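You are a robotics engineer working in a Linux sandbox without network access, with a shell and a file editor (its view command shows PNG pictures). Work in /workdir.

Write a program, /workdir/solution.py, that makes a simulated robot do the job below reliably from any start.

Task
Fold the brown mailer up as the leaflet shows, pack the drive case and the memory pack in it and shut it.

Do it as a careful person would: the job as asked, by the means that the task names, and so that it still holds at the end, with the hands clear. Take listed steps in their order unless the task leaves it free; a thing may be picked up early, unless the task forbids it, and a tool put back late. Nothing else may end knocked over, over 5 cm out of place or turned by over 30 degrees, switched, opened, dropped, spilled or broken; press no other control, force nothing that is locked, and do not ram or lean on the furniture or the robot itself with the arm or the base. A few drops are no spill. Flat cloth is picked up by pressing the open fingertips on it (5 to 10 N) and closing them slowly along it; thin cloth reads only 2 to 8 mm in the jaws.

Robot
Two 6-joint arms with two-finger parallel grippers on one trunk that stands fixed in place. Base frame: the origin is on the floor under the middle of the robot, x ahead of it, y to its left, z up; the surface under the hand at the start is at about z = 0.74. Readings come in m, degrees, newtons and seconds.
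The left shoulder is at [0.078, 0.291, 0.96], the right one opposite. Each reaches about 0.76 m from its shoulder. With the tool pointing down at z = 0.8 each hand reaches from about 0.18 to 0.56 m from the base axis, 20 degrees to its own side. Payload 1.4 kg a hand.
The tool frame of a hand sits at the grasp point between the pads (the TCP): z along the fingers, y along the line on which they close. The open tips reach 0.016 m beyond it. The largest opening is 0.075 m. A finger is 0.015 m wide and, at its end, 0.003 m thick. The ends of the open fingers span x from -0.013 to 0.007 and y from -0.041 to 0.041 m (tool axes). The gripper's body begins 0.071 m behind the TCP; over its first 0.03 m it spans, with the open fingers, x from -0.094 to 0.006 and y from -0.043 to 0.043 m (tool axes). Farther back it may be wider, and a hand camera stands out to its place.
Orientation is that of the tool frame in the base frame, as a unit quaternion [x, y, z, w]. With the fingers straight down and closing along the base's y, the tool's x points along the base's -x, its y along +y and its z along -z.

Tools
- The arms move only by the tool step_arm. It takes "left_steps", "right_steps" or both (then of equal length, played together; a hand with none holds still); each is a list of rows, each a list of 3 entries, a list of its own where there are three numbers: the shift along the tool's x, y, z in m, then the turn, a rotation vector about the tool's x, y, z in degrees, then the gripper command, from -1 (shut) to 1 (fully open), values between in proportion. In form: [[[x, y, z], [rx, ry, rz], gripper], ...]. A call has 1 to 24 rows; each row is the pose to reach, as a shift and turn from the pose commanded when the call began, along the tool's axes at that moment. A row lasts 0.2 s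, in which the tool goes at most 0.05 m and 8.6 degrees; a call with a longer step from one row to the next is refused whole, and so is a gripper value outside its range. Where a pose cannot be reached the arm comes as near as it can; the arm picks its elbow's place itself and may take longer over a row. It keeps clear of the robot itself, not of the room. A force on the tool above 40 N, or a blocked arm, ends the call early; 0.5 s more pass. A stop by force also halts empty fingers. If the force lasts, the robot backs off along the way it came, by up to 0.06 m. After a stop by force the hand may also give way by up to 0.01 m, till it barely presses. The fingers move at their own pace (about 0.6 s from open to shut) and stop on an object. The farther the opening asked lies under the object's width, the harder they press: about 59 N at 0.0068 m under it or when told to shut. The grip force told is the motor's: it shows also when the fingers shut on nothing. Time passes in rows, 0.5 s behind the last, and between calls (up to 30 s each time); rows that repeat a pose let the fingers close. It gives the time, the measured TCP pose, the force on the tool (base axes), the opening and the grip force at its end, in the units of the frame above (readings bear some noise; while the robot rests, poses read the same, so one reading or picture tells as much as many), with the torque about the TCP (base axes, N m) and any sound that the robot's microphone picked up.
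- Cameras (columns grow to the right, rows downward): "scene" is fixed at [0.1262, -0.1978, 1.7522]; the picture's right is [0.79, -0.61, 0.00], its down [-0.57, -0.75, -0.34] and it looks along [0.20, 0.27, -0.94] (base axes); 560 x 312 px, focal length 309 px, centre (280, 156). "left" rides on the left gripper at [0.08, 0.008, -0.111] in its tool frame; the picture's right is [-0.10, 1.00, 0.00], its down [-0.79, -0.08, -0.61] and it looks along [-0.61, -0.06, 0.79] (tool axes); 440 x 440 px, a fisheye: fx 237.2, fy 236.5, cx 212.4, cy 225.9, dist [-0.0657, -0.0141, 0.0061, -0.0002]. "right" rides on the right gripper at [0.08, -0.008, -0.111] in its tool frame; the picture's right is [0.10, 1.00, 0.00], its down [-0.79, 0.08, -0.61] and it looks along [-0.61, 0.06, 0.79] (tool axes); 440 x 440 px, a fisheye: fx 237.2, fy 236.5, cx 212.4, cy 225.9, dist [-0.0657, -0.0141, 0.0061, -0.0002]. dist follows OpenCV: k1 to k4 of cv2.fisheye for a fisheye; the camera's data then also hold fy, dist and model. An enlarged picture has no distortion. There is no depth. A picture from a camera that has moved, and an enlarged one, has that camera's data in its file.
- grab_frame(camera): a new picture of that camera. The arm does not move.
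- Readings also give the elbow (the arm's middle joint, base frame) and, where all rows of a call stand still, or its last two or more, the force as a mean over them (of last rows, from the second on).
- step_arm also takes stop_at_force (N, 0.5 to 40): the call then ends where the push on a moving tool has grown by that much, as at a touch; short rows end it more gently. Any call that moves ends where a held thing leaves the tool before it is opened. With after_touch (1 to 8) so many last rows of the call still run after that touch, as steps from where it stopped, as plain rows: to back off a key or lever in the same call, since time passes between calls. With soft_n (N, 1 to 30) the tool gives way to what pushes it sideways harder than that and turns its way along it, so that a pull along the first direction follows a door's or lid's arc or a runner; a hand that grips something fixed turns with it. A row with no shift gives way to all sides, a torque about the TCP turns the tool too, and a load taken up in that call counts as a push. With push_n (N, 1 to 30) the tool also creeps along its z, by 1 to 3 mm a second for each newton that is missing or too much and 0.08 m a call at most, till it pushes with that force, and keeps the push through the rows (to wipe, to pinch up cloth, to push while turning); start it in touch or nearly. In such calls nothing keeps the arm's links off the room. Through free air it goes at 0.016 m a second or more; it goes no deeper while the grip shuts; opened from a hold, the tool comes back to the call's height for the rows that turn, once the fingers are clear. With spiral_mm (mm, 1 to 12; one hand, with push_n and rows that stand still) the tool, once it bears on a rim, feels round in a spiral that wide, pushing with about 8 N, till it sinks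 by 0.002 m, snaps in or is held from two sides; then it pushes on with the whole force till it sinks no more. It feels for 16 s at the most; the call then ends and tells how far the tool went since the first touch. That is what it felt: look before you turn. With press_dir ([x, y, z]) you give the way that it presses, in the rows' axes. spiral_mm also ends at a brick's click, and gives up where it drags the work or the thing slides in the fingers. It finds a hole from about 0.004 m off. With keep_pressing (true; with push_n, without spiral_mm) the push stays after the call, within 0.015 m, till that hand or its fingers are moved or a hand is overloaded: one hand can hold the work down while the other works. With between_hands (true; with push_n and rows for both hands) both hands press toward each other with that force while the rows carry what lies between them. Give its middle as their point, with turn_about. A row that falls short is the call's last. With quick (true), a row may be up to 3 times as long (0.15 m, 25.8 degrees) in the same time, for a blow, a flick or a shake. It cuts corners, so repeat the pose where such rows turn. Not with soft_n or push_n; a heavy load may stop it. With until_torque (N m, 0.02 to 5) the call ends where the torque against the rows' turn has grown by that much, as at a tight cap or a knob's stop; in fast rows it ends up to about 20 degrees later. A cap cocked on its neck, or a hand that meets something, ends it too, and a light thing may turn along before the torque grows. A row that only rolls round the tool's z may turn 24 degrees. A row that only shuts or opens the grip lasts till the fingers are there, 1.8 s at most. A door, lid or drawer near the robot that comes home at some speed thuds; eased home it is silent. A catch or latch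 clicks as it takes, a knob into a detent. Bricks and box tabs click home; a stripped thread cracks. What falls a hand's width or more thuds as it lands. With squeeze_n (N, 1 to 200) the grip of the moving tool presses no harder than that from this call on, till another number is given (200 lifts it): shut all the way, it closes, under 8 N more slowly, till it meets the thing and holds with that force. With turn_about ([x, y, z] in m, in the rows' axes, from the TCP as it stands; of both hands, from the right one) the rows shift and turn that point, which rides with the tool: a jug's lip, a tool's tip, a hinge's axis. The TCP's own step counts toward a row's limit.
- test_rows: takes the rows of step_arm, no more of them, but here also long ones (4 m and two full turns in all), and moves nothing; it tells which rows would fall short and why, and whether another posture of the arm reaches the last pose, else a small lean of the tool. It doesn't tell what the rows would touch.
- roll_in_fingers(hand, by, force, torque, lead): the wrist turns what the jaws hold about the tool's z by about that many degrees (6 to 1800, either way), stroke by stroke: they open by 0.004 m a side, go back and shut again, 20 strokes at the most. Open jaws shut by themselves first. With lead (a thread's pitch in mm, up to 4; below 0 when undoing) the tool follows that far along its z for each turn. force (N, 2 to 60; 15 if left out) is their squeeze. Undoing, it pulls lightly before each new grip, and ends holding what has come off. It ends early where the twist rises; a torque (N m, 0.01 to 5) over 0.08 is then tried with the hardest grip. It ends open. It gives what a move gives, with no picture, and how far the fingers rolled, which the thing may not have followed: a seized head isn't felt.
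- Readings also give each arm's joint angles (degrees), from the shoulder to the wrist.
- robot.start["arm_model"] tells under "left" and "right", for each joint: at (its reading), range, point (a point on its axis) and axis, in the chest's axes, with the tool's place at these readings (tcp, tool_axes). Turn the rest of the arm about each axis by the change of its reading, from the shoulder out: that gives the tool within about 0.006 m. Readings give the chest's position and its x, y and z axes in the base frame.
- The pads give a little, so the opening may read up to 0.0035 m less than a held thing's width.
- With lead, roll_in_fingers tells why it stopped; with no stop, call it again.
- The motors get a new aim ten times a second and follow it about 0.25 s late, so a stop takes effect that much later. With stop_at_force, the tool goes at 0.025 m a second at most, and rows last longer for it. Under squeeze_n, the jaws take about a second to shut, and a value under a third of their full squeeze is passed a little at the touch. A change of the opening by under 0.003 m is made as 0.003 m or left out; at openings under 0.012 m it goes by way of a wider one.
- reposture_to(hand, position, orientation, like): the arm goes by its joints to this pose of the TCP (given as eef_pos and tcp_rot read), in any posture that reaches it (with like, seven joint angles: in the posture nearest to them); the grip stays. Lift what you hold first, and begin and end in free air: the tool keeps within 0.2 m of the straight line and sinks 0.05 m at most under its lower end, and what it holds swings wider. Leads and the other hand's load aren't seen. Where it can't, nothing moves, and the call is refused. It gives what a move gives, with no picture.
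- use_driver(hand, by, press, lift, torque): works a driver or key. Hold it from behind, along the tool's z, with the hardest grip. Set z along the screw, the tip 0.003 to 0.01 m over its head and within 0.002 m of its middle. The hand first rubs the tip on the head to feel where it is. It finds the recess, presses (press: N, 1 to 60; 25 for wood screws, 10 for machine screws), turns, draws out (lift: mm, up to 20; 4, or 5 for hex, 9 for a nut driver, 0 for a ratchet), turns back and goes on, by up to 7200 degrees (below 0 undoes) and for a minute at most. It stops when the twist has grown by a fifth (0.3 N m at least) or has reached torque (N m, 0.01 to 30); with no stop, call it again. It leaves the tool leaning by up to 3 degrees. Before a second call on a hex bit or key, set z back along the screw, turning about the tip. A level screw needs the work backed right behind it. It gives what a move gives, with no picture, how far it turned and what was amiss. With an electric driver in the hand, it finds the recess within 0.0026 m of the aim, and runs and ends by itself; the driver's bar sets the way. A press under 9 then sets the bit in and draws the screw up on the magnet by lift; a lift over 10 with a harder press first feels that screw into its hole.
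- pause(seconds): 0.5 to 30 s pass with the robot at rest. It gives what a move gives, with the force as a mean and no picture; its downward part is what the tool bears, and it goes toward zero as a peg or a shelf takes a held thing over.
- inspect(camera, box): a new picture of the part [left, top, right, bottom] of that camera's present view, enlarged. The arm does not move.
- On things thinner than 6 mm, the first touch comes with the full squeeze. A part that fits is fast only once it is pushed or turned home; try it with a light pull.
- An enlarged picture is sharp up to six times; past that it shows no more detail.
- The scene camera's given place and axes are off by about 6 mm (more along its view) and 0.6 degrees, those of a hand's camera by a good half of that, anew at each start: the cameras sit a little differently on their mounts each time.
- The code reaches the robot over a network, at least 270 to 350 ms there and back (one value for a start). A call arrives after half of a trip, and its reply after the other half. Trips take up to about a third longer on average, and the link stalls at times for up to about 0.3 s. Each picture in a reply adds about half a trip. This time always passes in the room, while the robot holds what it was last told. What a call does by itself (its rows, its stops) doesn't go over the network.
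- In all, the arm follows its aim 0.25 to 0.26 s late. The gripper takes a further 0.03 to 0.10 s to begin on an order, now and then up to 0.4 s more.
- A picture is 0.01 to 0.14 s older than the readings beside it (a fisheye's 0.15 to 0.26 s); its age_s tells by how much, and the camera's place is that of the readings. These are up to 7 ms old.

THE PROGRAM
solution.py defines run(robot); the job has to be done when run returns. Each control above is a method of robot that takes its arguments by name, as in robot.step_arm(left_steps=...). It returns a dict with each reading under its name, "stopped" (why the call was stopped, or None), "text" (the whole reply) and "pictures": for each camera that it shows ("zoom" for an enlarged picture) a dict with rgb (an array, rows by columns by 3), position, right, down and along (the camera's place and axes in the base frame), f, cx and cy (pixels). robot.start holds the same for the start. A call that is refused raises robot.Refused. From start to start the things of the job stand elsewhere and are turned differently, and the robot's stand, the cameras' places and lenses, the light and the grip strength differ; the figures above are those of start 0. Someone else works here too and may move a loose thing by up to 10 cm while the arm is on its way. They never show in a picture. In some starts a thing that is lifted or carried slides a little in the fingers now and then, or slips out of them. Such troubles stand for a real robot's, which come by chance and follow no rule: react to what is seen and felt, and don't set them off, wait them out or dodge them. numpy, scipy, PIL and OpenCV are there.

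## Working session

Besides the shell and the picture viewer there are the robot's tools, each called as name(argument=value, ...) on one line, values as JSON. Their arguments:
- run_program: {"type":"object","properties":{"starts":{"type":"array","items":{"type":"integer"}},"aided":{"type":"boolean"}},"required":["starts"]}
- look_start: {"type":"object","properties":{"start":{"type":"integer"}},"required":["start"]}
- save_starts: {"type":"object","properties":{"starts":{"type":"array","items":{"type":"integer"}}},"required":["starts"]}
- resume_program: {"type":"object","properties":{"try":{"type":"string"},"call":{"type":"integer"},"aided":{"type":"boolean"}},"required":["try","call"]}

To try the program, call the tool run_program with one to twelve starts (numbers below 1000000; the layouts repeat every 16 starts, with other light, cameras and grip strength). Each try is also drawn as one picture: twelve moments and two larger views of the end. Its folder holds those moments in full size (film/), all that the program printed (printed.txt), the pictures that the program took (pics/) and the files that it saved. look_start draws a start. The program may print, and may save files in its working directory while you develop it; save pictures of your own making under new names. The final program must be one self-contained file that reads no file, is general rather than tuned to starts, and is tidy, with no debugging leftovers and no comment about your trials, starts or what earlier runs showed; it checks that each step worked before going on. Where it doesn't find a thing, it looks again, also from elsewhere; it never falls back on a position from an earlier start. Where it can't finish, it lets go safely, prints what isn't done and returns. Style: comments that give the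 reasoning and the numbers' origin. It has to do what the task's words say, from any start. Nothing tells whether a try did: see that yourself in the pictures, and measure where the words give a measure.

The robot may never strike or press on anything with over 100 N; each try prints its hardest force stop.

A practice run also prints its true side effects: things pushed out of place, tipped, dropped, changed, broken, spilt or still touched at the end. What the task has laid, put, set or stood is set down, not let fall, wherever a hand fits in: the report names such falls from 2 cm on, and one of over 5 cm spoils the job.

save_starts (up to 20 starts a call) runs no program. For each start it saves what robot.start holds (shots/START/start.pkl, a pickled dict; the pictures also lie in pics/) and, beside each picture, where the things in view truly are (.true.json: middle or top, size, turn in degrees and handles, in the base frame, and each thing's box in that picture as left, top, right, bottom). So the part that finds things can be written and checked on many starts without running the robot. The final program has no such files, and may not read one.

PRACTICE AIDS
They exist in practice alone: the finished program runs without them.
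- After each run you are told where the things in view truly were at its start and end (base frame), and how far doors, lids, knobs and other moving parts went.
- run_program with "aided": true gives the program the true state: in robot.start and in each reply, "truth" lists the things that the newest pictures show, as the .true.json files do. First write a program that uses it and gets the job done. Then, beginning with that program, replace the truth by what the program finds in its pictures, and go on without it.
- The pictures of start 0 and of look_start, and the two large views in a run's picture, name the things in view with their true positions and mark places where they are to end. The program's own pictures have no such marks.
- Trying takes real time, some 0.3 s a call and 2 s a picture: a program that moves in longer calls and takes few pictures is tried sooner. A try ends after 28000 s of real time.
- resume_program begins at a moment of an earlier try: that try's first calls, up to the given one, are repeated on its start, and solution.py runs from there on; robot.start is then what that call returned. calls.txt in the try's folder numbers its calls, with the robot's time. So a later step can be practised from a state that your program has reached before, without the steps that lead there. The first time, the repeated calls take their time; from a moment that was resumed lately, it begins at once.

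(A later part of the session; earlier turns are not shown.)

View /tmp/a.png

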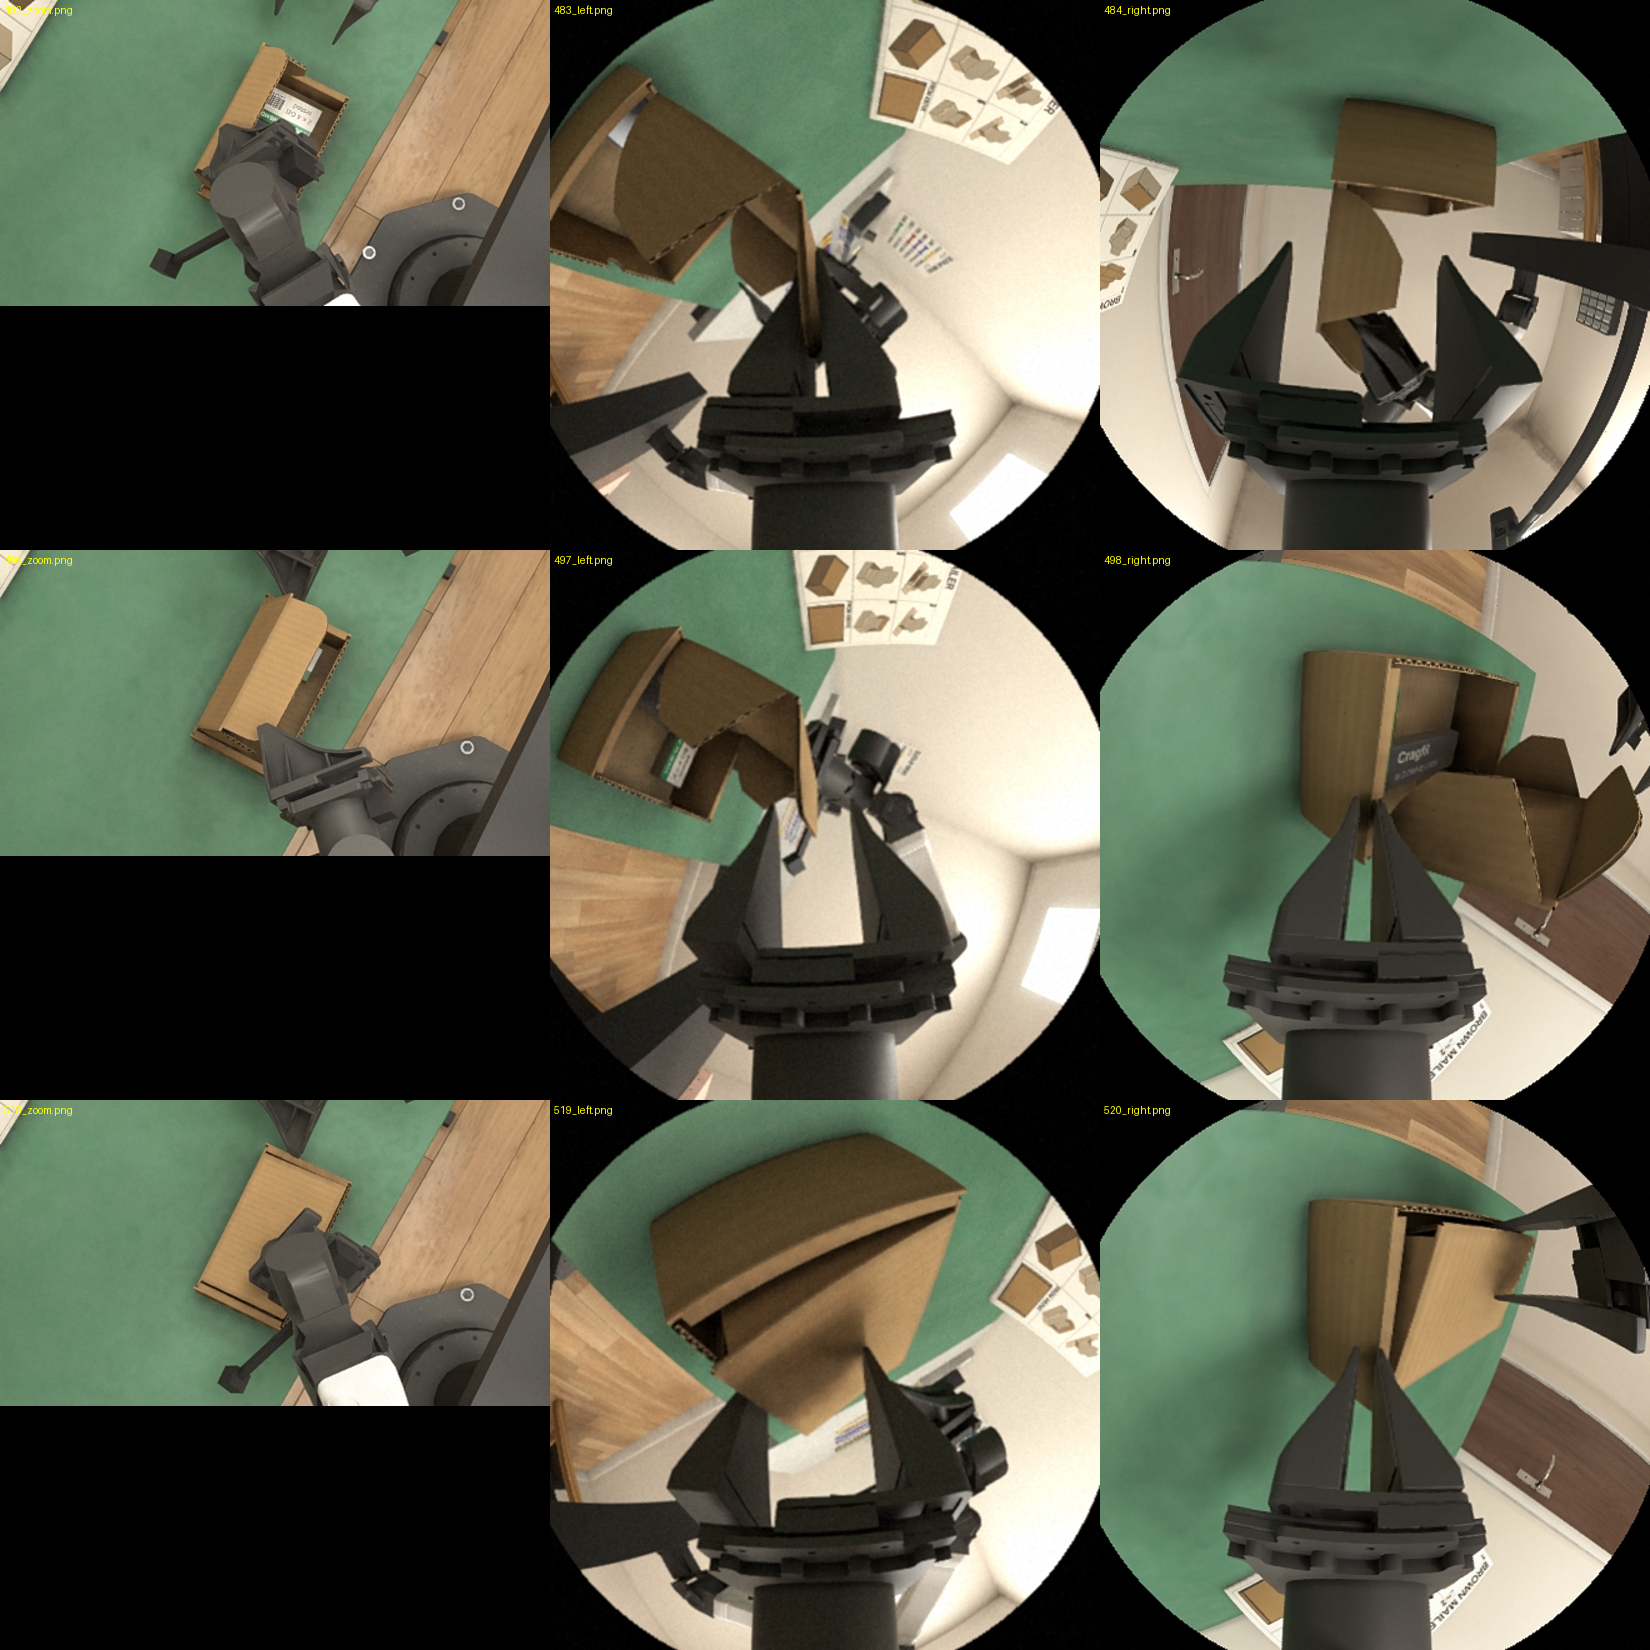

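run_program(starts=[800009,807002,814013,821006,828015,834992,842002,848996,856006,863016,870011,877020])

```text
start 800009: the program ran to its end; ended at 1013 s after 493 calls; force stops 0; side effects: none; picture: runs/126_start800009/film.png
truly, at the start (base frame, m): brown mailer middle [0.341, -0.098, 0.741], turned -129.0 degrees; drive case middle [0.426, 0.233, 0.748], turned 14.0 degrees; brown mailer inside top [0.344, -0.101, 0.743], turned -129.0 degrees; memory pack middle [0.328, -0.467, 0.748], turned -17.0 degrees; brown mailer right back ear middle [0.333, -0.239, 0.741], turned to 0.0 degrees (shut 90.0, open 0.0); brown mailer right lid wing middle [0.405, -0.286, 0.741], turned to 0.0 degrees (shut 90.0, open 0.0); brown mailer right outer wall middle [0.262, -0.194, 0.741], turned to -0.0 degrees (shut 90.0, open 0.0); brown mailer right wall top middle [0.241, -0.221, 0.741], turned to 0.0 degrees (shut 90.0, open 0.0); brown mailer right inner wall middle [0.22, -0.246, 0.741], turned to 0.0 degrees (shut 90.0, open 0.0); brown mailer back wall middle [0.406, -0.152, 0.741], turned to -0.0 degrees (shut 90.0, open 0.0); brown mailer lid middle [0.47, -0.204, 0.741], turned to -0.0 degrees (shut 90.0, open 0.0); brown mailer tuck flap middle [0.532, -0.255, 0.741], turned to -0.0 degrees (shut 90.0, open 0.0); brown mailer right front ear middle [0.204, -0.134, 0.741], turned to -0.0 degrees (shut 90.0, open 0.0); brown mailer left lid wing middle [0.537, -0.124, 0.741], turned to 0.0 degrees (shut 90.0, open 0.0); brown mailer front wall middle [0.276, -0.045, 0.741], turned to 0.0 degrees (shut 90.0, open 0.0); brown mailer left back ear middle [0.477, -0.063, 0.741], turned to 0.0 degrees (shut 90.0, open 0.0)
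truly, at the end (base frame, m): brown mailer right wall top middle [0.434, -0.092, 0.802], turned to 91.4 degrees (shut 90.0, open 0.0); brown mailer right outer wall middle [0.434, -0.095, 0.772], turned to 89.5 degrees (shut 90.0, open 0.0); brown mailer right lid wing middle [0.435, -0.084, 0.778], turned to 89.0 degrees (shut 90.0, open 0.0); brown mailer right inner wall middle [0.434, -0.088, 0.772], turned to 87.9 degrees (shut 90.0, open 0.0); brown mailer left wall top middle [0.433, 0.088, 0.802], turned to 93.6 degrees (shut 90.0, open 0.0); brown mailer left outer wall middle [0.433, 0.092, 0.772], turned to 89.6 degrees (shut 90.0, open 0.0); brown mailer left inner wall middle [0.433, 0.084, 0.772], turned to 85.8 degrees (shut 90.0, open 0.0); brown mailer left lid wing middle [0.434, 0.08, 0.778], turned to 90.4 degrees (shut 90.0, open 0.0); brown mailer lid middle [0.434, -0.002, 0.8], turned to 91.3 degrees (shut 90.0, open 0.0); brown mailer back wall middle [0.487, -0.002, 0.772], turned to 91.2 degrees (shut 90.0, open 0.0); brown mailer tuck flap middle [0.382, -0.002, 0.771], turned to 88.3 degrees (shut 90.0, open 0.0); brown mailer front wall middle [0.379, -0.002, 0.772], turned to 89.2 degrees (shut 90.0, open 0.0); mailer leaflet middle [0.723, -0.141, 0.873], turned -98.0 degrees
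truly, parts that move: brown mailer right back ear turns from 90 (shut) to 0 (open) degrees: 0 at the start, -25.1 to 146 on the way, 89.5 at the end; brown mailer right lid wing turns from 90 (shut) to 0 (open) degrees: 0 at the start, 0 to 151.9 on the way, 89 at the end; brown mailer right outer wall turns from 90 (shut) to 0 (open) degrees: -0 at the start, -0 to 90.4 on the way, 89.5 at the end; brown mailer right wall top turns from 90 (shut) to 0 (open) degrees: 0 at the start, 0 to 99 on the way, 91.4 at the end; brown mailer right inner wall turns from 90 (shut) to 0 (open) degrees: 0 at the start, 0 to 110.1 on the way, 87.9 at the end; brown mailer back wall turns from 90 (shut) to 0 (open) degrees: -0 at the start, -0.1 to 146.8 on the way, 91.2 at the end; brown mailer lid turns from 90 (shut) to 0 (open) degrees: -0 at the start, -2.7 to 91.3 on the way, 91.3 at the end; brown mailer tuck flap turns from 90 (shut) to 0 (open) degrees: -0 at the start, -1.7 to 124.7 on the way, 88.3 at the end
The mailer is folded, packed and shut.

start 807002: the program ran to its end; ended at 946 s after 471 calls; force stops 0; side effects: none; picture: runs/126_start807002/film.png
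truly, at the start (base frame, m): brown mailer middle [0.337, 0.064, 0.741], turned -111.0 degrees; drive case middle [0.361, 0.39, 0.748], turned -5.0 degrees; brown mailer inside top [0.341, 0.062, 0.743], turned -111.0 degrees; memory pack middle [0.409, -0.26, 0.748], turned 80.0 degrees; brown mailer right outer wall middle [0.293, -0.052, 0.741], turned to -0.0 degrees (shut 90.0, open 0.0); brown mailer right wall top middle [0.281, -0.084, 0.741], turned to 0.0 degrees (shut 90.0, open 0.0); brown mailer right inner wall middle [0.269, -0.115, 0.741], turned to 0.0 degrees (shut 90.0, open 0.0); brown mailer right front ear middle [0.219, -0.013, 0.741], turned to -0.0 degrees (shut 90.0, open 0.0); brown mailer right back ear middle [0.375, -0.072, 0.741], turned to 0.0 degrees (shut 90.0, open 0.0); brown mailer front wall middle [0.258, 0.094, 0.741], turned to 0.0 degrees (shut 90.0, open 0.0); brown mailer back wall middle [0.416, 0.034, 0.741], turned to -0.0 degrees (shut 90.0, open 0.0); brown mailer right lid wing middle [0.457, -0.093, 0.741], turned to 0.0 degrees (shut 90.0, open 0.0); brown mailer lid middle [0.494, 0.005, 0.741], turned to -0.0 degrees (shut 90.0, open 0.0); brown mailer left front ear middle [0.3, 0.2, 0.741], turned to -0.0 degrees (shut 90.0, open 0.0); brown mailer left outer wall middle [0.381, 0.18, 0.741], turned to -0.0 degrees (shut 90.0, open 0.0); brown mailer left back ear middle [0.455, 0.141, 0.741], turned to 0.0 degrees (shut 90.0, open 0.0)
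truly, at the end (base frame, m): brown mailer right wall top middle [0.432, -0.09, 0.802], turned to 92.2 degrees (shut 90.0, open 0.0); brown mailer right outer wall middle [0.432, -0.093, 0.772], turned to 89.6 degrees (shut 90.0, open 0.0); brown mailer right lid wing middle [0.432, -0.082, 0.778], turned to 90.1 degrees (shut 90.0, open 0.0); brown mailer right inner wall middle [0.432, -0.086, 0.772], turned to 87.1 degrees (shut 90.0, open 0.0); brown mailer left wall top middle [0.425, 0.09, 0.802], turned to 92.0 degrees (shut 90.0, open 0.0); brown mailer left outer wall middle [0.425, 0.094, 0.772], turned to 89.6 degrees (shut 90.0, open 0.0); brown mailer left inner wall middle [0.425, 0.087, 0.772], turned to 87.4 degrees (shut 90.0, open 0.0); brown mailer left lid wing middle [0.427, 0.082, 0.778], turned to 90.5 degrees (shut 90.0, open 0.0); brown mailer lid middle [0.429, 0.0, 0.8], turned to 91.3 degrees (shut 90.0, open 0.0); brown mailer back wall middle [0.482, 0.002, 0.772], turned to 91.2 degrees (shut 90.0, open 0.0); brown mailer tuck flap middle [0.377, -0.002, 0.771], turned to 88.3 degrees (shut 90.0, open 0.0); brown mailer front wall middle [0.374, -0.002, 0.772], turned to 89.2 degrees (shut 90.0, open 0.0); mailer leaflet middle [0.747, 0.031, 0.873], turned -89.0 degrees
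truly, parts that move: brown mailer right outer wall turns from 90 (shut) to 0 (open) degrees: -0 at the start, -0 to 90.4 on the way, 89.6 at the end; brown mailer right wall top turns from 90 (shut) to 0 (open) degrees: 0 at the start, 0 to 99.8 on the way, 92.2 at the end; brown mailer right inner wall turns from 90 (shut) to 0 (open) degrees: 0 at the start, 0 to 105.9 on the way, 87.1 at the end; brown mailer right front ear turns from 90 (shut) to 0 (open) degrees: -0 at the start, -22.7 to 140.2 on the way, 89.5 at the end; brown mailer right back ear turns from 90 (shut) to 0 (open) degrees: 0 at the start, -26.8 to 142 on the way, 89.5 at the end; brown mailer front wall turns from 90 (shut) to 0 (open) degrees: 0 at the start, 0 to 144.5 on the way, 89.2 at the end; brown mailer back wall turns from 90 (shut) to 0 (open) degrees: -0 at the start, -0.1 to 147.3 on the way, 91.2 at the end; brown mailer right lid wing turns from 90 (shut) to 0 (open) degrees: 0 at the start, 0 to 151.6 on the way, 90.1 at the end
The mailer is folded, packed and shut.

start 814013: the program ran to its end; ended at 988 s after 481 calls; force stops 0; side effects: none; picture: runs/126_start814013/film.png
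truly, at the start (base frame, m): brown mailer middle [0.335, 0.01, 0.741], turned -63.0 degrees; drive case middle [0.351, 0.369, 0.748], turned 11.0 degrees; brown mailer inside top [0.339, 0.012, 0.743], turned -63.0 degrees; memory pack middle [0.344, -0.303, 0.748], turned 70.0 degrees; brown mailer right front ear middle [0.312, -0.129, 0.741], turned to -0.0 degrees (shut 90.0, open 0.0); brown mailer right outer wall middle [0.391, -0.101, 0.741], turned to -0.0 degrees (shut 90.0, open 0.0); brown mailer right wall top middle [0.406, -0.131, 0.741], turned to 0.0 degrees (shut 90.0, open 0.0); brown mailer front wall middle [0.26, -0.028, 0.741], turned to 0.0 degrees (shut 90.0, open 0.0); brown mailer right inner wall middle [0.421, -0.161, 0.741], turned to 0.0 degrees (shut 90.0, open 0.0); brown mailer right back ear middle [0.461, -0.055, 0.741], turned to 0.0 degrees (shut 90.0, open 0.0); brown mailer back wall middle [0.411, 0.048, 0.741], turned to -0.0 degrees (shut 90.0, open 0.0); brown mailer left front ear middle [0.21, 0.074, 0.741], turned to -0.0 degrees (shut 90.0, open 0.0); brown mailer left outer wall middle [0.28, 0.121, 0.741], turned to -0.0 degrees (shut 90.0, open 0.0); brown mailer right lid wing middle [0.532, -0.008, 0.741], turned to 0.0 degrees (shut 90.0, open 0.0); brown mailer lid middle [0.485, 0.085, 0.741], turned to -0.0 degrees (shut 90.0, open 0.0); brown mailer left back ear middle [0.359, 0.149, 0.741], turned to 0.0 degrees (shut 90.0, open 0.0)
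truly, at the end (base frame, m): brown mailer right wall top middle [0.423, -0.087, 0.802], turned to 92.9 degrees (shut 90.0, open 0.0); brown mailer right outer wall middle [0.423, -0.09, 0.772], turned to 89.6 degrees (shut 90.0, open 0.0); brown mailer right lid wing middle [0.423, -0.079, 0.778], turned to 88.1 degrees (shut 90.0, open 0.0); brown mailer right inner wall middle [0.422, -0.083, 0.772], turned to 87.2 degrees (shut 90.0, open 0.0); brown mailer left wall top middle [0.416, 0.094, 0.802], turned to 93.1 degrees (shut 90.0, open 0.0); brown mailer left outer wall middle [0.416, 0.097, 0.772], turned to 89.6 degrees (shut 90.0, open 0.0); brown mailer left inner wall middle [0.416, 0.09, 0.772], turned to 86.2 degrees (shut 90.0, open 0.0); brown mailer left lid wing middle [0.417, 0.086, 0.778], turned to 89.0 degrees (shut 90.0, open 0.0); brown mailer lid middle [0.419, 0.003, 0.8], turned to 91.3 degrees (shut 90.0, open 0.0); brown mailer back wall middle [0.472, 0.005, 0.772], turned to 91.2 degrees (shut 90.0, open 0.0); brown mailer tuck flap middle [0.368, 0.002, 0.771], turned to 88.3 degrees (shut 90.0, open 0.0); brown mailer front wall middle [0.365, 0.001, 0.772], turned to 89.2 degrees (shut 90.0, open 0.0); mailer leaflet middle [0.732, 0.103, 0.873], turned -91.0 degrees
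truly, parts that move: brown mailer right front ear turns from 90 (shut) to 0 (open) degrees: -0 at the start, -24 to 142.3 on the way, 89.5 at the end; brown mailer right outer wall turns from 90 (shut) to 0 (open) degrees: -0 at the start, -0 to 90.4 on the way, 89.6 at the end; brown mailer right wall top turns from 90 (shut) to 0 (open) degrees: 0 at the start, -0.1 to 99.3 on the way, 92.9 at the end; brown mailer front wall turns from 90 (shut) to 0 (open) degrees: 0 at the start, 0 to 145 on the way, 89.2 at the end; brown mailer right inner wall turns from 90 (shut) to 0 (open) degrees: 0 at the start, -0.1 to 106.5 on the way, 87.2 at the end; brown mailer right back ear turns from 90 (shut) to 0 (open) degrees: 0 at the start, -25.7 to 145.6 on the way, 89.5 at the end; brown mailer back wall turns from 90 (shut) to 0 (open) degrees: -0 at the start, -0.1 to 147 on the way, 91.2 at the end; brown mailer left front ear turns from 90 (shut) to 0 (open) degrees: -0 at the start, -24 to 143.3 on the way, 89.5 at the end
The mailer is folded, packed and shut.

start 821006: the program ran to its end; ended at 949 s after 470 calls; force stops 0; side effects: none; picture: runs/126_start821006/film.png
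truly, at the start (base frame, m): brown mailer middle [0.34, -0.059, 0.741], turned -136.0 degrees; drive case middle [0.331, 0.363, 0.748], turned 44.0 degrees; brown mailer inside top [0.343, -0.061, 0.743], turned -136.0 degrees; memory pack middle [0.355, -0.35, 0.748], turned 66.0 degrees; brown mailer right back ear middle [0.316, -0.197, 0.741], turned to 0.0 degrees (shut 90.0, open 0.0); brown mailer right outer wall middle [0.251, -0.145, 0.741], turned to -0.0 degrees (shut 90.0, open 0.0); brown mailer right wall top middle [0.227, -0.168, 0.741], turned to 0.0 degrees (shut 90.0, open 0.0); brown mailer right inner wall middle [0.203, -0.191, 0.741], turned to 0.0 degrees (shut 90.0, open 0.0); brown mailer back wall middle [0.399, -0.12, 0.741], turned to -0.0 degrees (shut 90.0, open 0.0); brown mailer right lid wing middle [0.381, -0.252, 0.741], turned to 0.0 degrees (shut 90.0, open 0.0); brown mailer right front ear middle [0.201, -0.078, 0.741], turned to -0.0 degrees (shut 90.0, open 0.0); brown mailer front wall middle [0.282, 0.002, 0.741], turned to 0.0 degrees (shut 90.0, open 0.0); brown mailer lid middle [0.456, -0.179, 0.741], turned to -0.0 degrees (shut 90.0, open 0.0); brown mailer left front ear middle [0.365, 0.08, 0.741], turned to -0.0 degrees (shut 90.0, open 0.0); brown mailer left outer wall middle [0.43, 0.027, 0.741], turned to -0.0 degrees (shut 90.0, open 0.0); brown mailer left back ear middle [0.48, -0.04, 0.741], turned to 0.0 degrees (shut 90.0, open 0.0)
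truly, at the end (base frame, m): brown mailer middle [0.429, 0.0, 0.741], turned -90.0 degrees; brown mailer right wall top middle [0.429, -0.09, 0.802], turned to 91.5 degrees (shut 90.0, open 0.0); brown mailer right outer wall middle [0.429, -0.093, 0.772], turned to 89.5 degrees (shut 90.0, open 0.0); brown mailer right inner wall middle [0.429, -0.086, 0.772], turned to 87.9 degrees (shut 90.0, open 0.0); brown mailer right lid wing middle [0.43, -0.081, 0.778], turned to 90.9 degrees (shut 90.0, open 0.0); brown mailer left wall top middle [0.429, 0.09, 0.802], turned to 93.6 degrees (shut 90.0, open 0.0); brown mailer left outer wall middle [0.429, 0.094, 0.772], turned to 89.6 degrees (shut 90.0, open 0.0); brown mailer left inner wall middle [0.429, 0.087, 0.772], turned to 85.7 degrees (shut 90.0, open 0.0); brown mailer left lid wing middle [0.43, 0.082, 0.778], turned to 91.1 degrees (shut 90.0, open 0.0); brown mailer lid middle [0.429, 0.0, 0.8], turned to 91.3 degrees (shut 90.0, open 0.0); brown mailer back wall middle [0.483, 0.0, 0.772], turned to 91.1 degrees (shut 90.0, open 0.0); brown mailer tuck flap middle [0.378, 0.0, 0.771], turned to 88.3 degrees (shut 90.0, open 0.0); brown mailer front wall middle [0.375, 0.0, 0.772], turned to 89.3 degrees (shut 90.0, open 0.0); mailer leaflet middle [0.727, -0.068, 0.873], turned -92.0 degrees
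truly, parts that move: brown mailer right back ear turns from 90 (shut) to 0 (open) degrees: 0 at the start, -22.7 to 138.2 on the way, 89.5 at the end; brown mailer right outer wall turns from 90 (shut) to 0 (open) degrees: -0 at the start, -0 to 90.5 on the way, 89.5 at the end; brown mailer right wall top turns from 90 (shut) to 0 (open) degrees: 0 at the start, 0 to 99.9 on the way, 91.5 at the end; brown mailer right inner wall turns from 90 (shut) to 0 (open) degrees: 0 at the start, 0 to 110.4 on the way, 87.9 at the end; brown mailer back wall turns from 90 (shut) to 0 (open) degrees: -0 at the start, -0.2 to 146 on the way, 91.1 at the end; brown mailer right lid wing turns from 90 (shut) to 0 (open) degrees: 0 at the start, 0 to 153.4 on the way, 90.9 at the end; brown mailer right front ear turns from 90 (shut) to 0 (open) degrees: -0 at the start, -25.7 to 141.4 on the way, 89.5 at the end; brown mailer front wall turns from 90 (shut) to 0 (open) degrees: 0 at the start, 0 to 145.6 on the way, 89.3 at the end
The mailer is folded, packed and shut.

start 828015: the program ran to its end; ended at 1011 s after 501 calls; force stops 0; side effects: none; picture: runs/126_start828015/film.png
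truly, at the start (base frame, m): brown mailer middle [0.358, -0.137, 0.741], turned -48.0 degrees; drive case middle [0.315, 0.313, 0.748], turned -173.0 degrees; brown mailer inside top [0.361, -0.135, 0.743], turned -48.0 degrees; memory pack middle [0.293, -0.359, 0.748], turned 133.0 degrees; brown mailer front wall middle [0.295, -0.193, 0.741], turned to 0.0 degrees (shut 90.0, open 0.0); brown mailer right front ear middle [0.372, -0.277, 0.741], turned to -0.0 degrees (shut 90.0, open 0.0); brown mailer right outer wall middle [0.44, -0.23, 0.741], turned to -0.0 degrees (shut 90.0, open 0.0); brown mailer left inner wall middle [0.23, 0.005, 0.741], turned to 0.0 degrees (shut 90.0, open 0.0); brown mailer left wall top middle [0.252, -0.02, 0.741], turned to 0.0 degrees (shut 90.0, open 0.0); brown mailer right wall top middle [0.463, -0.255, 0.741], turned to 0.0 degrees (shut 90.0, open 0.0); brown mailer left outer wall middle [0.275, -0.045, 0.741], turned to -0.0 degrees (shut 90.0, open 0.0); brown mailer left back ear middle [0.344, 0.003, 0.741], turned to 0.0 degrees (shut 90.0, open 0.0); brown mailer left front ear middle [0.22, -0.108, 0.741], turned to -0.0 degrees (shut 90.0, open 0.0); brown mailer right inner wall middle [0.485, -0.28, 0.741], turned to 0.0 degrees (shut 90.0, open 0.0); brown mailer back wall middle [0.421, -0.081, 0.741], turned to -0.0 degrees (shut 90.0, open 0.0); brown mailer right back ear middle [0.495, -0.167, 0.741], turned to 0.0 degrees (shut 90.0, open 0.0)
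truly, at the end (base frame, m): brown mailer right wall top middle [0.421, -0.091, 0.802], turned to 91.4 degrees (shut 90.0, open 0.0); brown mailer right outer wall middle [0.421, -0.094, 0.772], turned to 89.6 degrees (shut 90.0, open 0.0); brown mailer right lid wing middle [0.422, -0.083, 0.778], turned to 90.4 degrees (shut 90.0, open 0.0); brown mailer right inner wall middle [0.421, -0.087, 0.772], turned to 87.9 degrees (shut 90.0, open 0.0); brown mailer left wall top middle [0.417, 0.089, 0.802], turned to 92.8 degrees (shut 90.0, open 0.0); brown mailer left outer wall middle [0.417, 0.093, 0.772], turned to 89.6 degrees (shut 90.0, open 0.0); brown mailer left inner wall middle [0.417, 0.085, 0.772], turned to 86.5 degrees (shut 90.0, open 0.0); brown mailer left lid wing middle [0.418, 0.081, 0.778], turned to 89.0 degrees (shut 90.0, open 0.0); brown mailer lid middle [0.419, -0.001, 0.8], turned to 91.3 degrees (shut 90.0, open 0.0); brown mailer back wall middle [0.472, 0.0, 0.772], turned to 91.2 degrees (shut 90.0, open 0.0); brown mailer tuck flap middle [0.368, -0.002, 0.771], turned to 88.3 degrees (shut 90.0, open 0.0); brown mailer front wall middle [0.365, -0.002, 0.772], turned to 89.2 degrees (shut 90.0, open 0.0); mailer leaflet middle [0.711, -0.114, 0.873], turned -101.0 degrees
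truly, parts that move: brown mailer front wall turns from 90 (shut) to 0 (open) degrees: 0 at the start, 0 to 145.4 on the way, 89.2 at the end; brown mailer right front ear turns from 90 (shut) to 0 (open) degrees: -0 at the start, -25 to 144 on the way, 89.5 at the end; brown mailer right outer wall turns from 90 (shut) to 0 (open) degrees: -0 at the start, -0 to 90.4 on the way, 89.6 at the end; brown mailer left inner wall turns from 90 (shut) to 0 (open) degrees: 0 at the start, 0 to 107.2 on the way, 86.5 at the end; brown mailer left wall top turns from 90 (shut) to 0 (open) degrees: 0 at the start, 0 to 95.7 on the way, 92.8 at the end; brown mailer right wall top turns from 90 (shut) to 0 (open) degrees: 0 at the start, 0 to 99 on the way, 91.4 at the end; brown mailer left outer wall turns from 90 (shut) to 0 (open) degrees: -0 at the start, -0.1 to 90.5 on the way, 89.6 at the end; brown mailer left back ear turns from 90 (shut) to 0 (open) degrees: 0 at the start, -24.2 to 139.4 on the way, 89.5 at the end
The mailer is folded, packed and shut.

start 834992: the program ran to its end; ended at 976 s after 470 calls; force stops 0; side effects: none; picture: runs/126_start834992/film.png
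truly, at the start (base frame, m): brown mailer middle [0.354, 0.054, 0.741], turned -101.0 degrees; drive case middle [0.408, 0.379, 0.748], turned 37.0 degrees; brown mailer inside top [0.358, 0.053, 0.743], turned -101.0 degrees; memory pack middle [0.419, -0.237, 0.748], turned 175.0 degrees; brown mailer right outer wall middle [0.33, -0.068, 0.741], turned to -0.0 degrees (shut 90.0, open 0.0); brown mailer right wall top middle [0.323, -0.101, 0.741], turned to 0.0 degrees (shut 90.0, open 0.0); brown mailer right inner wall middle [0.317, -0.134, 0.741], turned to 0.0 degrees (shut 90.0, open 0.0); brown mailer right front ear middle [0.25, -0.041, 0.741], turned to -0.0 degrees (shut 90.0, open 0.0); brown mailer right back ear middle [0.413, -0.074, 0.741], turned to 0.0 degrees (shut 90.0, open 0.0); brown mailer front wall middle [0.271, 0.07, 0.741], turned to 0.0 degrees (shut 90.0, open 0.0); brown mailer back wall middle [0.437, 0.037, 0.741], turned to -0.0 degrees (shut 90.0, open 0.0); brown mailer left front ear middle [0.295, 0.182, 0.741], turned to -0.0 degrees (shut 90.0, open 0.0); brown mailer left inner wall middle [0.391, 0.241, 0.741], turned to 0.0 degrees (shut 90.0, open 0.0); brown mailer left wall top middle [0.385, 0.209, 0.741], turned to 0.0 degrees (shut 90.0, open 0.0); brown mailer left outer wall middle [0.378, 0.175, 0.741], turned to -0.0 degrees (shut 90.0, open 0.0); brown mailer right lid wing middle [0.498, -0.081, 0.741], turned to 0.0 degrees (shut 90.0, open 0.0)
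truly, at the end (base frame, m): brown mailer middle [0.426, -0.001, 0.741], turned -88.0 degrees; brown mailer right wall top middle [0.43, -0.091, 0.802], turned to 91.3 degrees (shut 90.0, open 0.0); brown mailer right outer wall middle [0.43, -0.094, 0.772], turned to 89.5 degrees (shut 90.0, open 0.0); brown mailer right lid wing middle [0.43, -0.083, 0.778], turned to 89.0 degrees (shut 90.0, open 0.0); brown mailer right inner wall middle [0.43, -0.087, 0.772], turned to 88.0 degrees (shut 90.0, open 0.0); brown mailer left wall top middle [0.422, 0.089, 0.802], turned to 93.6 degrees (shut 90.0, open 0.0); brown mailer left outer wall middle [0.422, 0.092, 0.772], turned to 89.6 degrees (shut 90.0, open 0.0); brown mailer left inner wall middle [0.423, 0.085, 0.772], turned to 85.7 degrees (shut 90.0, open 0.0); brown mailer left lid wing middle [0.424, 0.08, 0.778], turned to 91.3 degrees (shut 90.0, open 0.0); brown mailer lid middle [0.426, -0.001, 0.8], turned to 91.2 degrees (shut 90.0, open 0.0); brown mailer back wall middle [0.479, 0.001, 0.772], turned to 91.2 degrees (shut 90.0, open 0.0); brown mailer tuck flap middle [0.375, -0.003, 0.771], turned to 88.3 degrees (shut 90.0, open 0.0); brown mailer front wall middle [0.372, -0.003, 0.772], turned to 89.2 degrees (shut 90.0, open 0.0); mailer leaflet middle [0.766, 0.119, 0.873], turned -82.0 degrees
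truly, parts that move: brown mailer right outer wall turns from 90 (shut) to 0 (open) degrees: -0 at the start, -0 to 90.5 on the way, 89.5 at the end; brown mailer right wall top turns from 90 (shut) to 0 (open) degrees: 0 at the start, 0 to 100 on the way, 91.3 at the end; brown mailer right inner wall turns from 90 (shut) to 0 (open) degrees: 0 at the start, 0 to 110.8 on the way, 88 at the end; brown mailer right front ear turns from 90 (shut) to 0 (open) degrees: -0 at the start, -19.5 to 139 on the way, 89.5 at the end; brown mailer right back ear turns from 90 (shut) to 0 (open) degrees: 0 at the start, -23.6 to 143.1 on the way, 89.5 at the end; brown mailer front wall turns from 90 (shut) to 0 (open) degrees: 0 at the start, 0 to 143.4 on the way, 89.2 at the end; brown mailer back wall turns from 90 (shut) to 0 (open) degrees: -0 at the start, -0.1 to 146.3 on the way, 91.2 at the end; brown mailer left front ear turns from 90 (shut) to 0 (open) degrees: -0 at the start, -19.5 to 141.1 on the way, 89.5 at the end
The mailer is folded, packed and shut.

start 842002: the program ran to its end; ended at 1069 s after 527 calls; force stops 0; side effects: none; picture: runs/126_start842002/film.png
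truly, at the start (base frame, m): brown mailer middle [0.499, -0.13, 0.741], turned 33.0 degrees; drive case middle [0.515, 0.312, 0.748], turned -113.0 degrees; brown mailer inside top [0.497, -0.127, 0.743], turned 33.0 degrees; memory pack middle [0.518, -0.355, 0.748], turned -94.0 degrees; brown mailer tuck flap middle [0.363, 0.076, 0.741], turned to -0.0 degrees (shut 90.0, open 0.0); brown mailer lid middle [0.407, 0.01, 0.741], turned to -0.0 degrees (shut 90.0, open 0.0); brown mailer left lid wing middle [0.32, -0.048, 0.741], turned to 0.0 degrees (shut 90.0, open 0.0); brown mailer right lid wing middle [0.494, 0.068, 0.741], turned to 0.0 degrees (shut 90.0, open 0.0); brown mailer back wall middle [0.452, -0.059, 0.741], turned to -0.0 degrees (shut 90.0, open 0.0); brown mailer left back ear middle [0.358, -0.123, 0.741], turned to 0.0 degrees (shut 90.0, open 0.0); brown mailer right back ear middle [0.548, 0.002, 0.741], turned to 0.0 degrees (shut 90.0, open 0.0); brown mailer left outer wall middle [0.396, -0.198, 0.741], turned to -0.0 degrees (shut 90.0, open 0.0); brown mailer left inner wall middle [0.34, -0.235, 0.741], turned to 0.0 degrees (shut 90.0, open 0.0); brown mailer left wall top middle [0.367, -0.217, 0.741], turned to 0.0 degrees (shut 90.0, open 0.0); brown mailer right outer wall middle [0.603, -0.062, 0.741], turned to -0.0 degrees (shut 90.0, open 0.0); brown mailer left front ear middle [0.45, -0.262, 0.741], turned to -0.0 degrees (shut 90.0, open 0.0)
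truly, at the end (base frame, m): brown mailer right wall top middle [0.425, -0.095, 0.802], turned to 91.6 degrees (shut 90.0, open 0.0); brown mailer right outer wall middle [0.425, -0.098, 0.772], turned to 89.6 degrees (shut 90.0, open 0.0); brown mailer right lid wing middle [0.426, -0.087, 0.778], turned to 88.9 degrees (shut 90.0, open 0.0); brown mailer right inner wall middle [0.425, -0.091, 0.772], turned to 87.9 degrees (shut 90.0, open 0.0); brown mailer left wall top middle [0.426, 0.086, 0.802], turned to 93.6 degrees (shut 90.0, open 0.0); brown mailer left outer wall middle [0.426, 0.089, 0.772], turned to 89.6 degrees (shut 90.0, open 0.0); brown mailer left inner wall middle [0.426, 0.082, 0.772], turned to 85.7 degrees (shut 90.0, open 0.0); brown mailer left lid wing middle [0.426, 0.077, 0.778], turned to 91.2 degrees (shut 90.0, open 0.0); brown mailer lid middle [0.426, -0.004, 0.8], turned to 91.3 degrees (shut 90.0, open 0.0); brown mailer back wall middle [0.479, -0.005, 0.772], turned to 91.2 degrees (shut 90.0, open 0.0); brown mailer tuck flap middle [0.374, -0.004, 0.771], turned to 88.3 degrees (shut 90.0, open 0.0); brown mailer front wall middle [0.371, -0.004, 0.772], turned to 89.2 degrees (shut 90.0, open 0.0); mailer leaflet middle [0.856, -0.046, 0.873], turned -90.0 degrees
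truly, parts that move: brown mailer tuck flap turns from 90 (shut) to 0 (open) degrees: -0 at the start, -1.4 to 128.1 on the way, 88.3 at the end; brown mailer lid turns from 90 (shut) to 0 (open) degrees: -0 at the start, -2.6 to 91.3 on the way, 91.3 at the end; brown mailer left lid wing turns from 90 (shut) to 0 (open) degrees: 0 at the start, 0 to 153.7 on the way, 91.2 at the end; brown mailer right lid wing turns from 90 (shut) to 0 (open) degrees: 0 at the start, 0 to 149 on the way, 88.9 at the end; brown mailer back wall turns from 90 (shut) to 0 (open) degrees: -0 at the start, -0.1 to 146.2 on the way, 91.2 at the end; brown mailer left back ear turns from 90 (shut) to 0 (open) degrees: 0 at the start, -23.3 to 138.9 on the way, 89.5 at the end; brown mailer right back ear turns from 90 (shut) to 0 (open) degrees: 0 at the start, -23.3 to 146 on the way, 89.5 at the end; brown mailer left outer wall turns from 90 (shut) to 0 (open) degrees: -0 at the start, -0.1 to 90.5 on the way, 89.6 at the end
The mailer is folded, packed and shut.

start 848996: the program ran to its end; ended at 952 s after 476 calls; force stops 0; side effects: none; picture: runs/126_start848996/film.png
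truly, at the start (base frame, m): brown mailer middle [0.452, -0.068, 0.741], turned -100.0 degrees; drive case middle [0.388, 0.338, 0.748], turned 136.0 degrees; brown mailer inside top [0.456, -0.069, 0.743], turned -100.0 degrees; memory pack middle [0.544, -0.32, 0.748], turned -102.0 degrees; brown mailer left front ear middle [0.39, 0.058, 0.741], turned to -0.0 degrees (shut 90.0, open 0.0); brown mailer front wall middle [0.369, -0.053, 0.741], turned to 0.0 degrees (shut 90.0, open 0.0); brown mailer left outer wall middle [0.474, 0.054, 0.741], turned to -0.0 degrees (shut 90.0, open 0.0); brown mailer left wall top middle [0.48, 0.087, 0.741], turned to 0.0 degrees (shut 90.0, open 0.0); brown mailer left inner wall middle [0.486, 0.12, 0.741], turned to 0.0 degrees (shut 90.0, open 0.0); brown mailer right front ear middle [0.35, -0.165, 0.741], turned to -0.0 degrees (shut 90.0, open 0.0); brown mailer left back ear middle [0.554, 0.029, 0.741], turned to 0.0 degrees (shut 90.0, open 0.0); brown mailer right inner wall middle [0.418, -0.256, 0.741], turned to 0.0 degrees (shut 90.0, open 0.0); brown mailer back wall middle [0.535, -0.083, 0.741], turned to -0.0 degrees (shut 90.0, open 0.0); brown mailer right outer wall middle [0.43, -0.19, 0.741], turned to -0.0 degrees (shut 90.0, open 0.0); brown mailer right wall top middle [0.424, -0.224, 0.741], turned to 0.0 degrees (shut 90.0, open 0.0); brown mailer right back ear middle [0.514, -0.195, 0.741], turned to 0.0 degrees (shut 90.0, open 0.0)
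truly, at the end (base frame, m): brown mailer right wall top middle [0.435, -0.095, 0.802], turned to 91.7 degrees (shut 90.0, open 0.0); brown mailer right outer wall middle [0.435, -0.098, 0.772], turned to 89.6 degrees (shut 90.0, open 0.0); brown mailer right lid wing middle [0.436, -0.086, 0.778], turned to 91.6 degrees (shut 90.0, open 0.0); brown mailer left wall top middle [0.433, 0.085, 0.802], turned to 93.6 degrees (shut 90.0, open 0.0); brown mailer left outer wall middle [0.432, 0.089, 0.772], turned to 89.6 degrees (shut 90.0, open 0.0); brown mailer left inner wall middle [0.433, 0.082, 0.772], turned to 85.7 degrees (shut 90.0, open 0.0); brown mailer left lid wing middle [0.434, 0.078, 0.778], turned to 89.0 degrees (shut 90.0, open 0.0); brown mailer lid middle [0.434, -0.005, 0.8], turned to 91.3 degrees (shut 90.0, open 0.0); brown mailer back wall middle [0.487, -0.004, 0.772], turned to 91.2 degrees (shut 90.0, open 0.0); brown mailer tuck flap middle [0.382, -0.006, 0.771], turned to 88.3 degrees (shut 90.0, open 0.0); brown mailer front wall middle [0.379, -0.006, 0.772], turned to 89.2 degrees (shut 90.0, open 0.0); mailer leaflet middle [0.822, 0.072, 0.873], turned -82.0 degrees
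truly, parts that move: brown mailer left front ear turns from 90 (shut) to 0 (open) degrees: -0 at the start, -23.7 to 141.4 on the way, 89.5 at the end; brown mailer front wall turns from 90 (shut) to 0 (open) degrees: 0 at the start, 0 to 144.9 on the way, 89.2 at the end; brown mailer left outer wall turns from 90 (shut) to 0 (open) degrees: -0 at the start, -0.1 to 90.5 on the way, 89.6 at the end; brown mailer left wall top turns from 90 (shut) to 0 (open) degrees: 0 at the start, 0 to 96.9 on the way, 93.6 at the end; brown mailer left inner wall turns from 90 (shut) to 0 (open) degrees: 0 at the start, 0 to 108.3 on the way, 85.7 at the end; brown mailer right front ear turns from 90 (shut) to 0 (open) degrees: -0 at the start, -23.7 to 140.9 on the way, 89.5 at the end; brown mailer left back ear turns from 90 (shut) to 0 (open) degrees: 0 at the start, -21.6 to 140.4 on the way, 89.5 at the end; brown mailer right inner wall turns from 90 (shut) to 0 (open) degrees: 0 at the start, 0 to 109.8 on the way, 87.6 at the end
The mailer is folded, packed and shut.

start 856006: the program ran to its end; ended at 946 s after 461 calls; force stops 0; side effects: none; picture: runs/126_start856006/film.png
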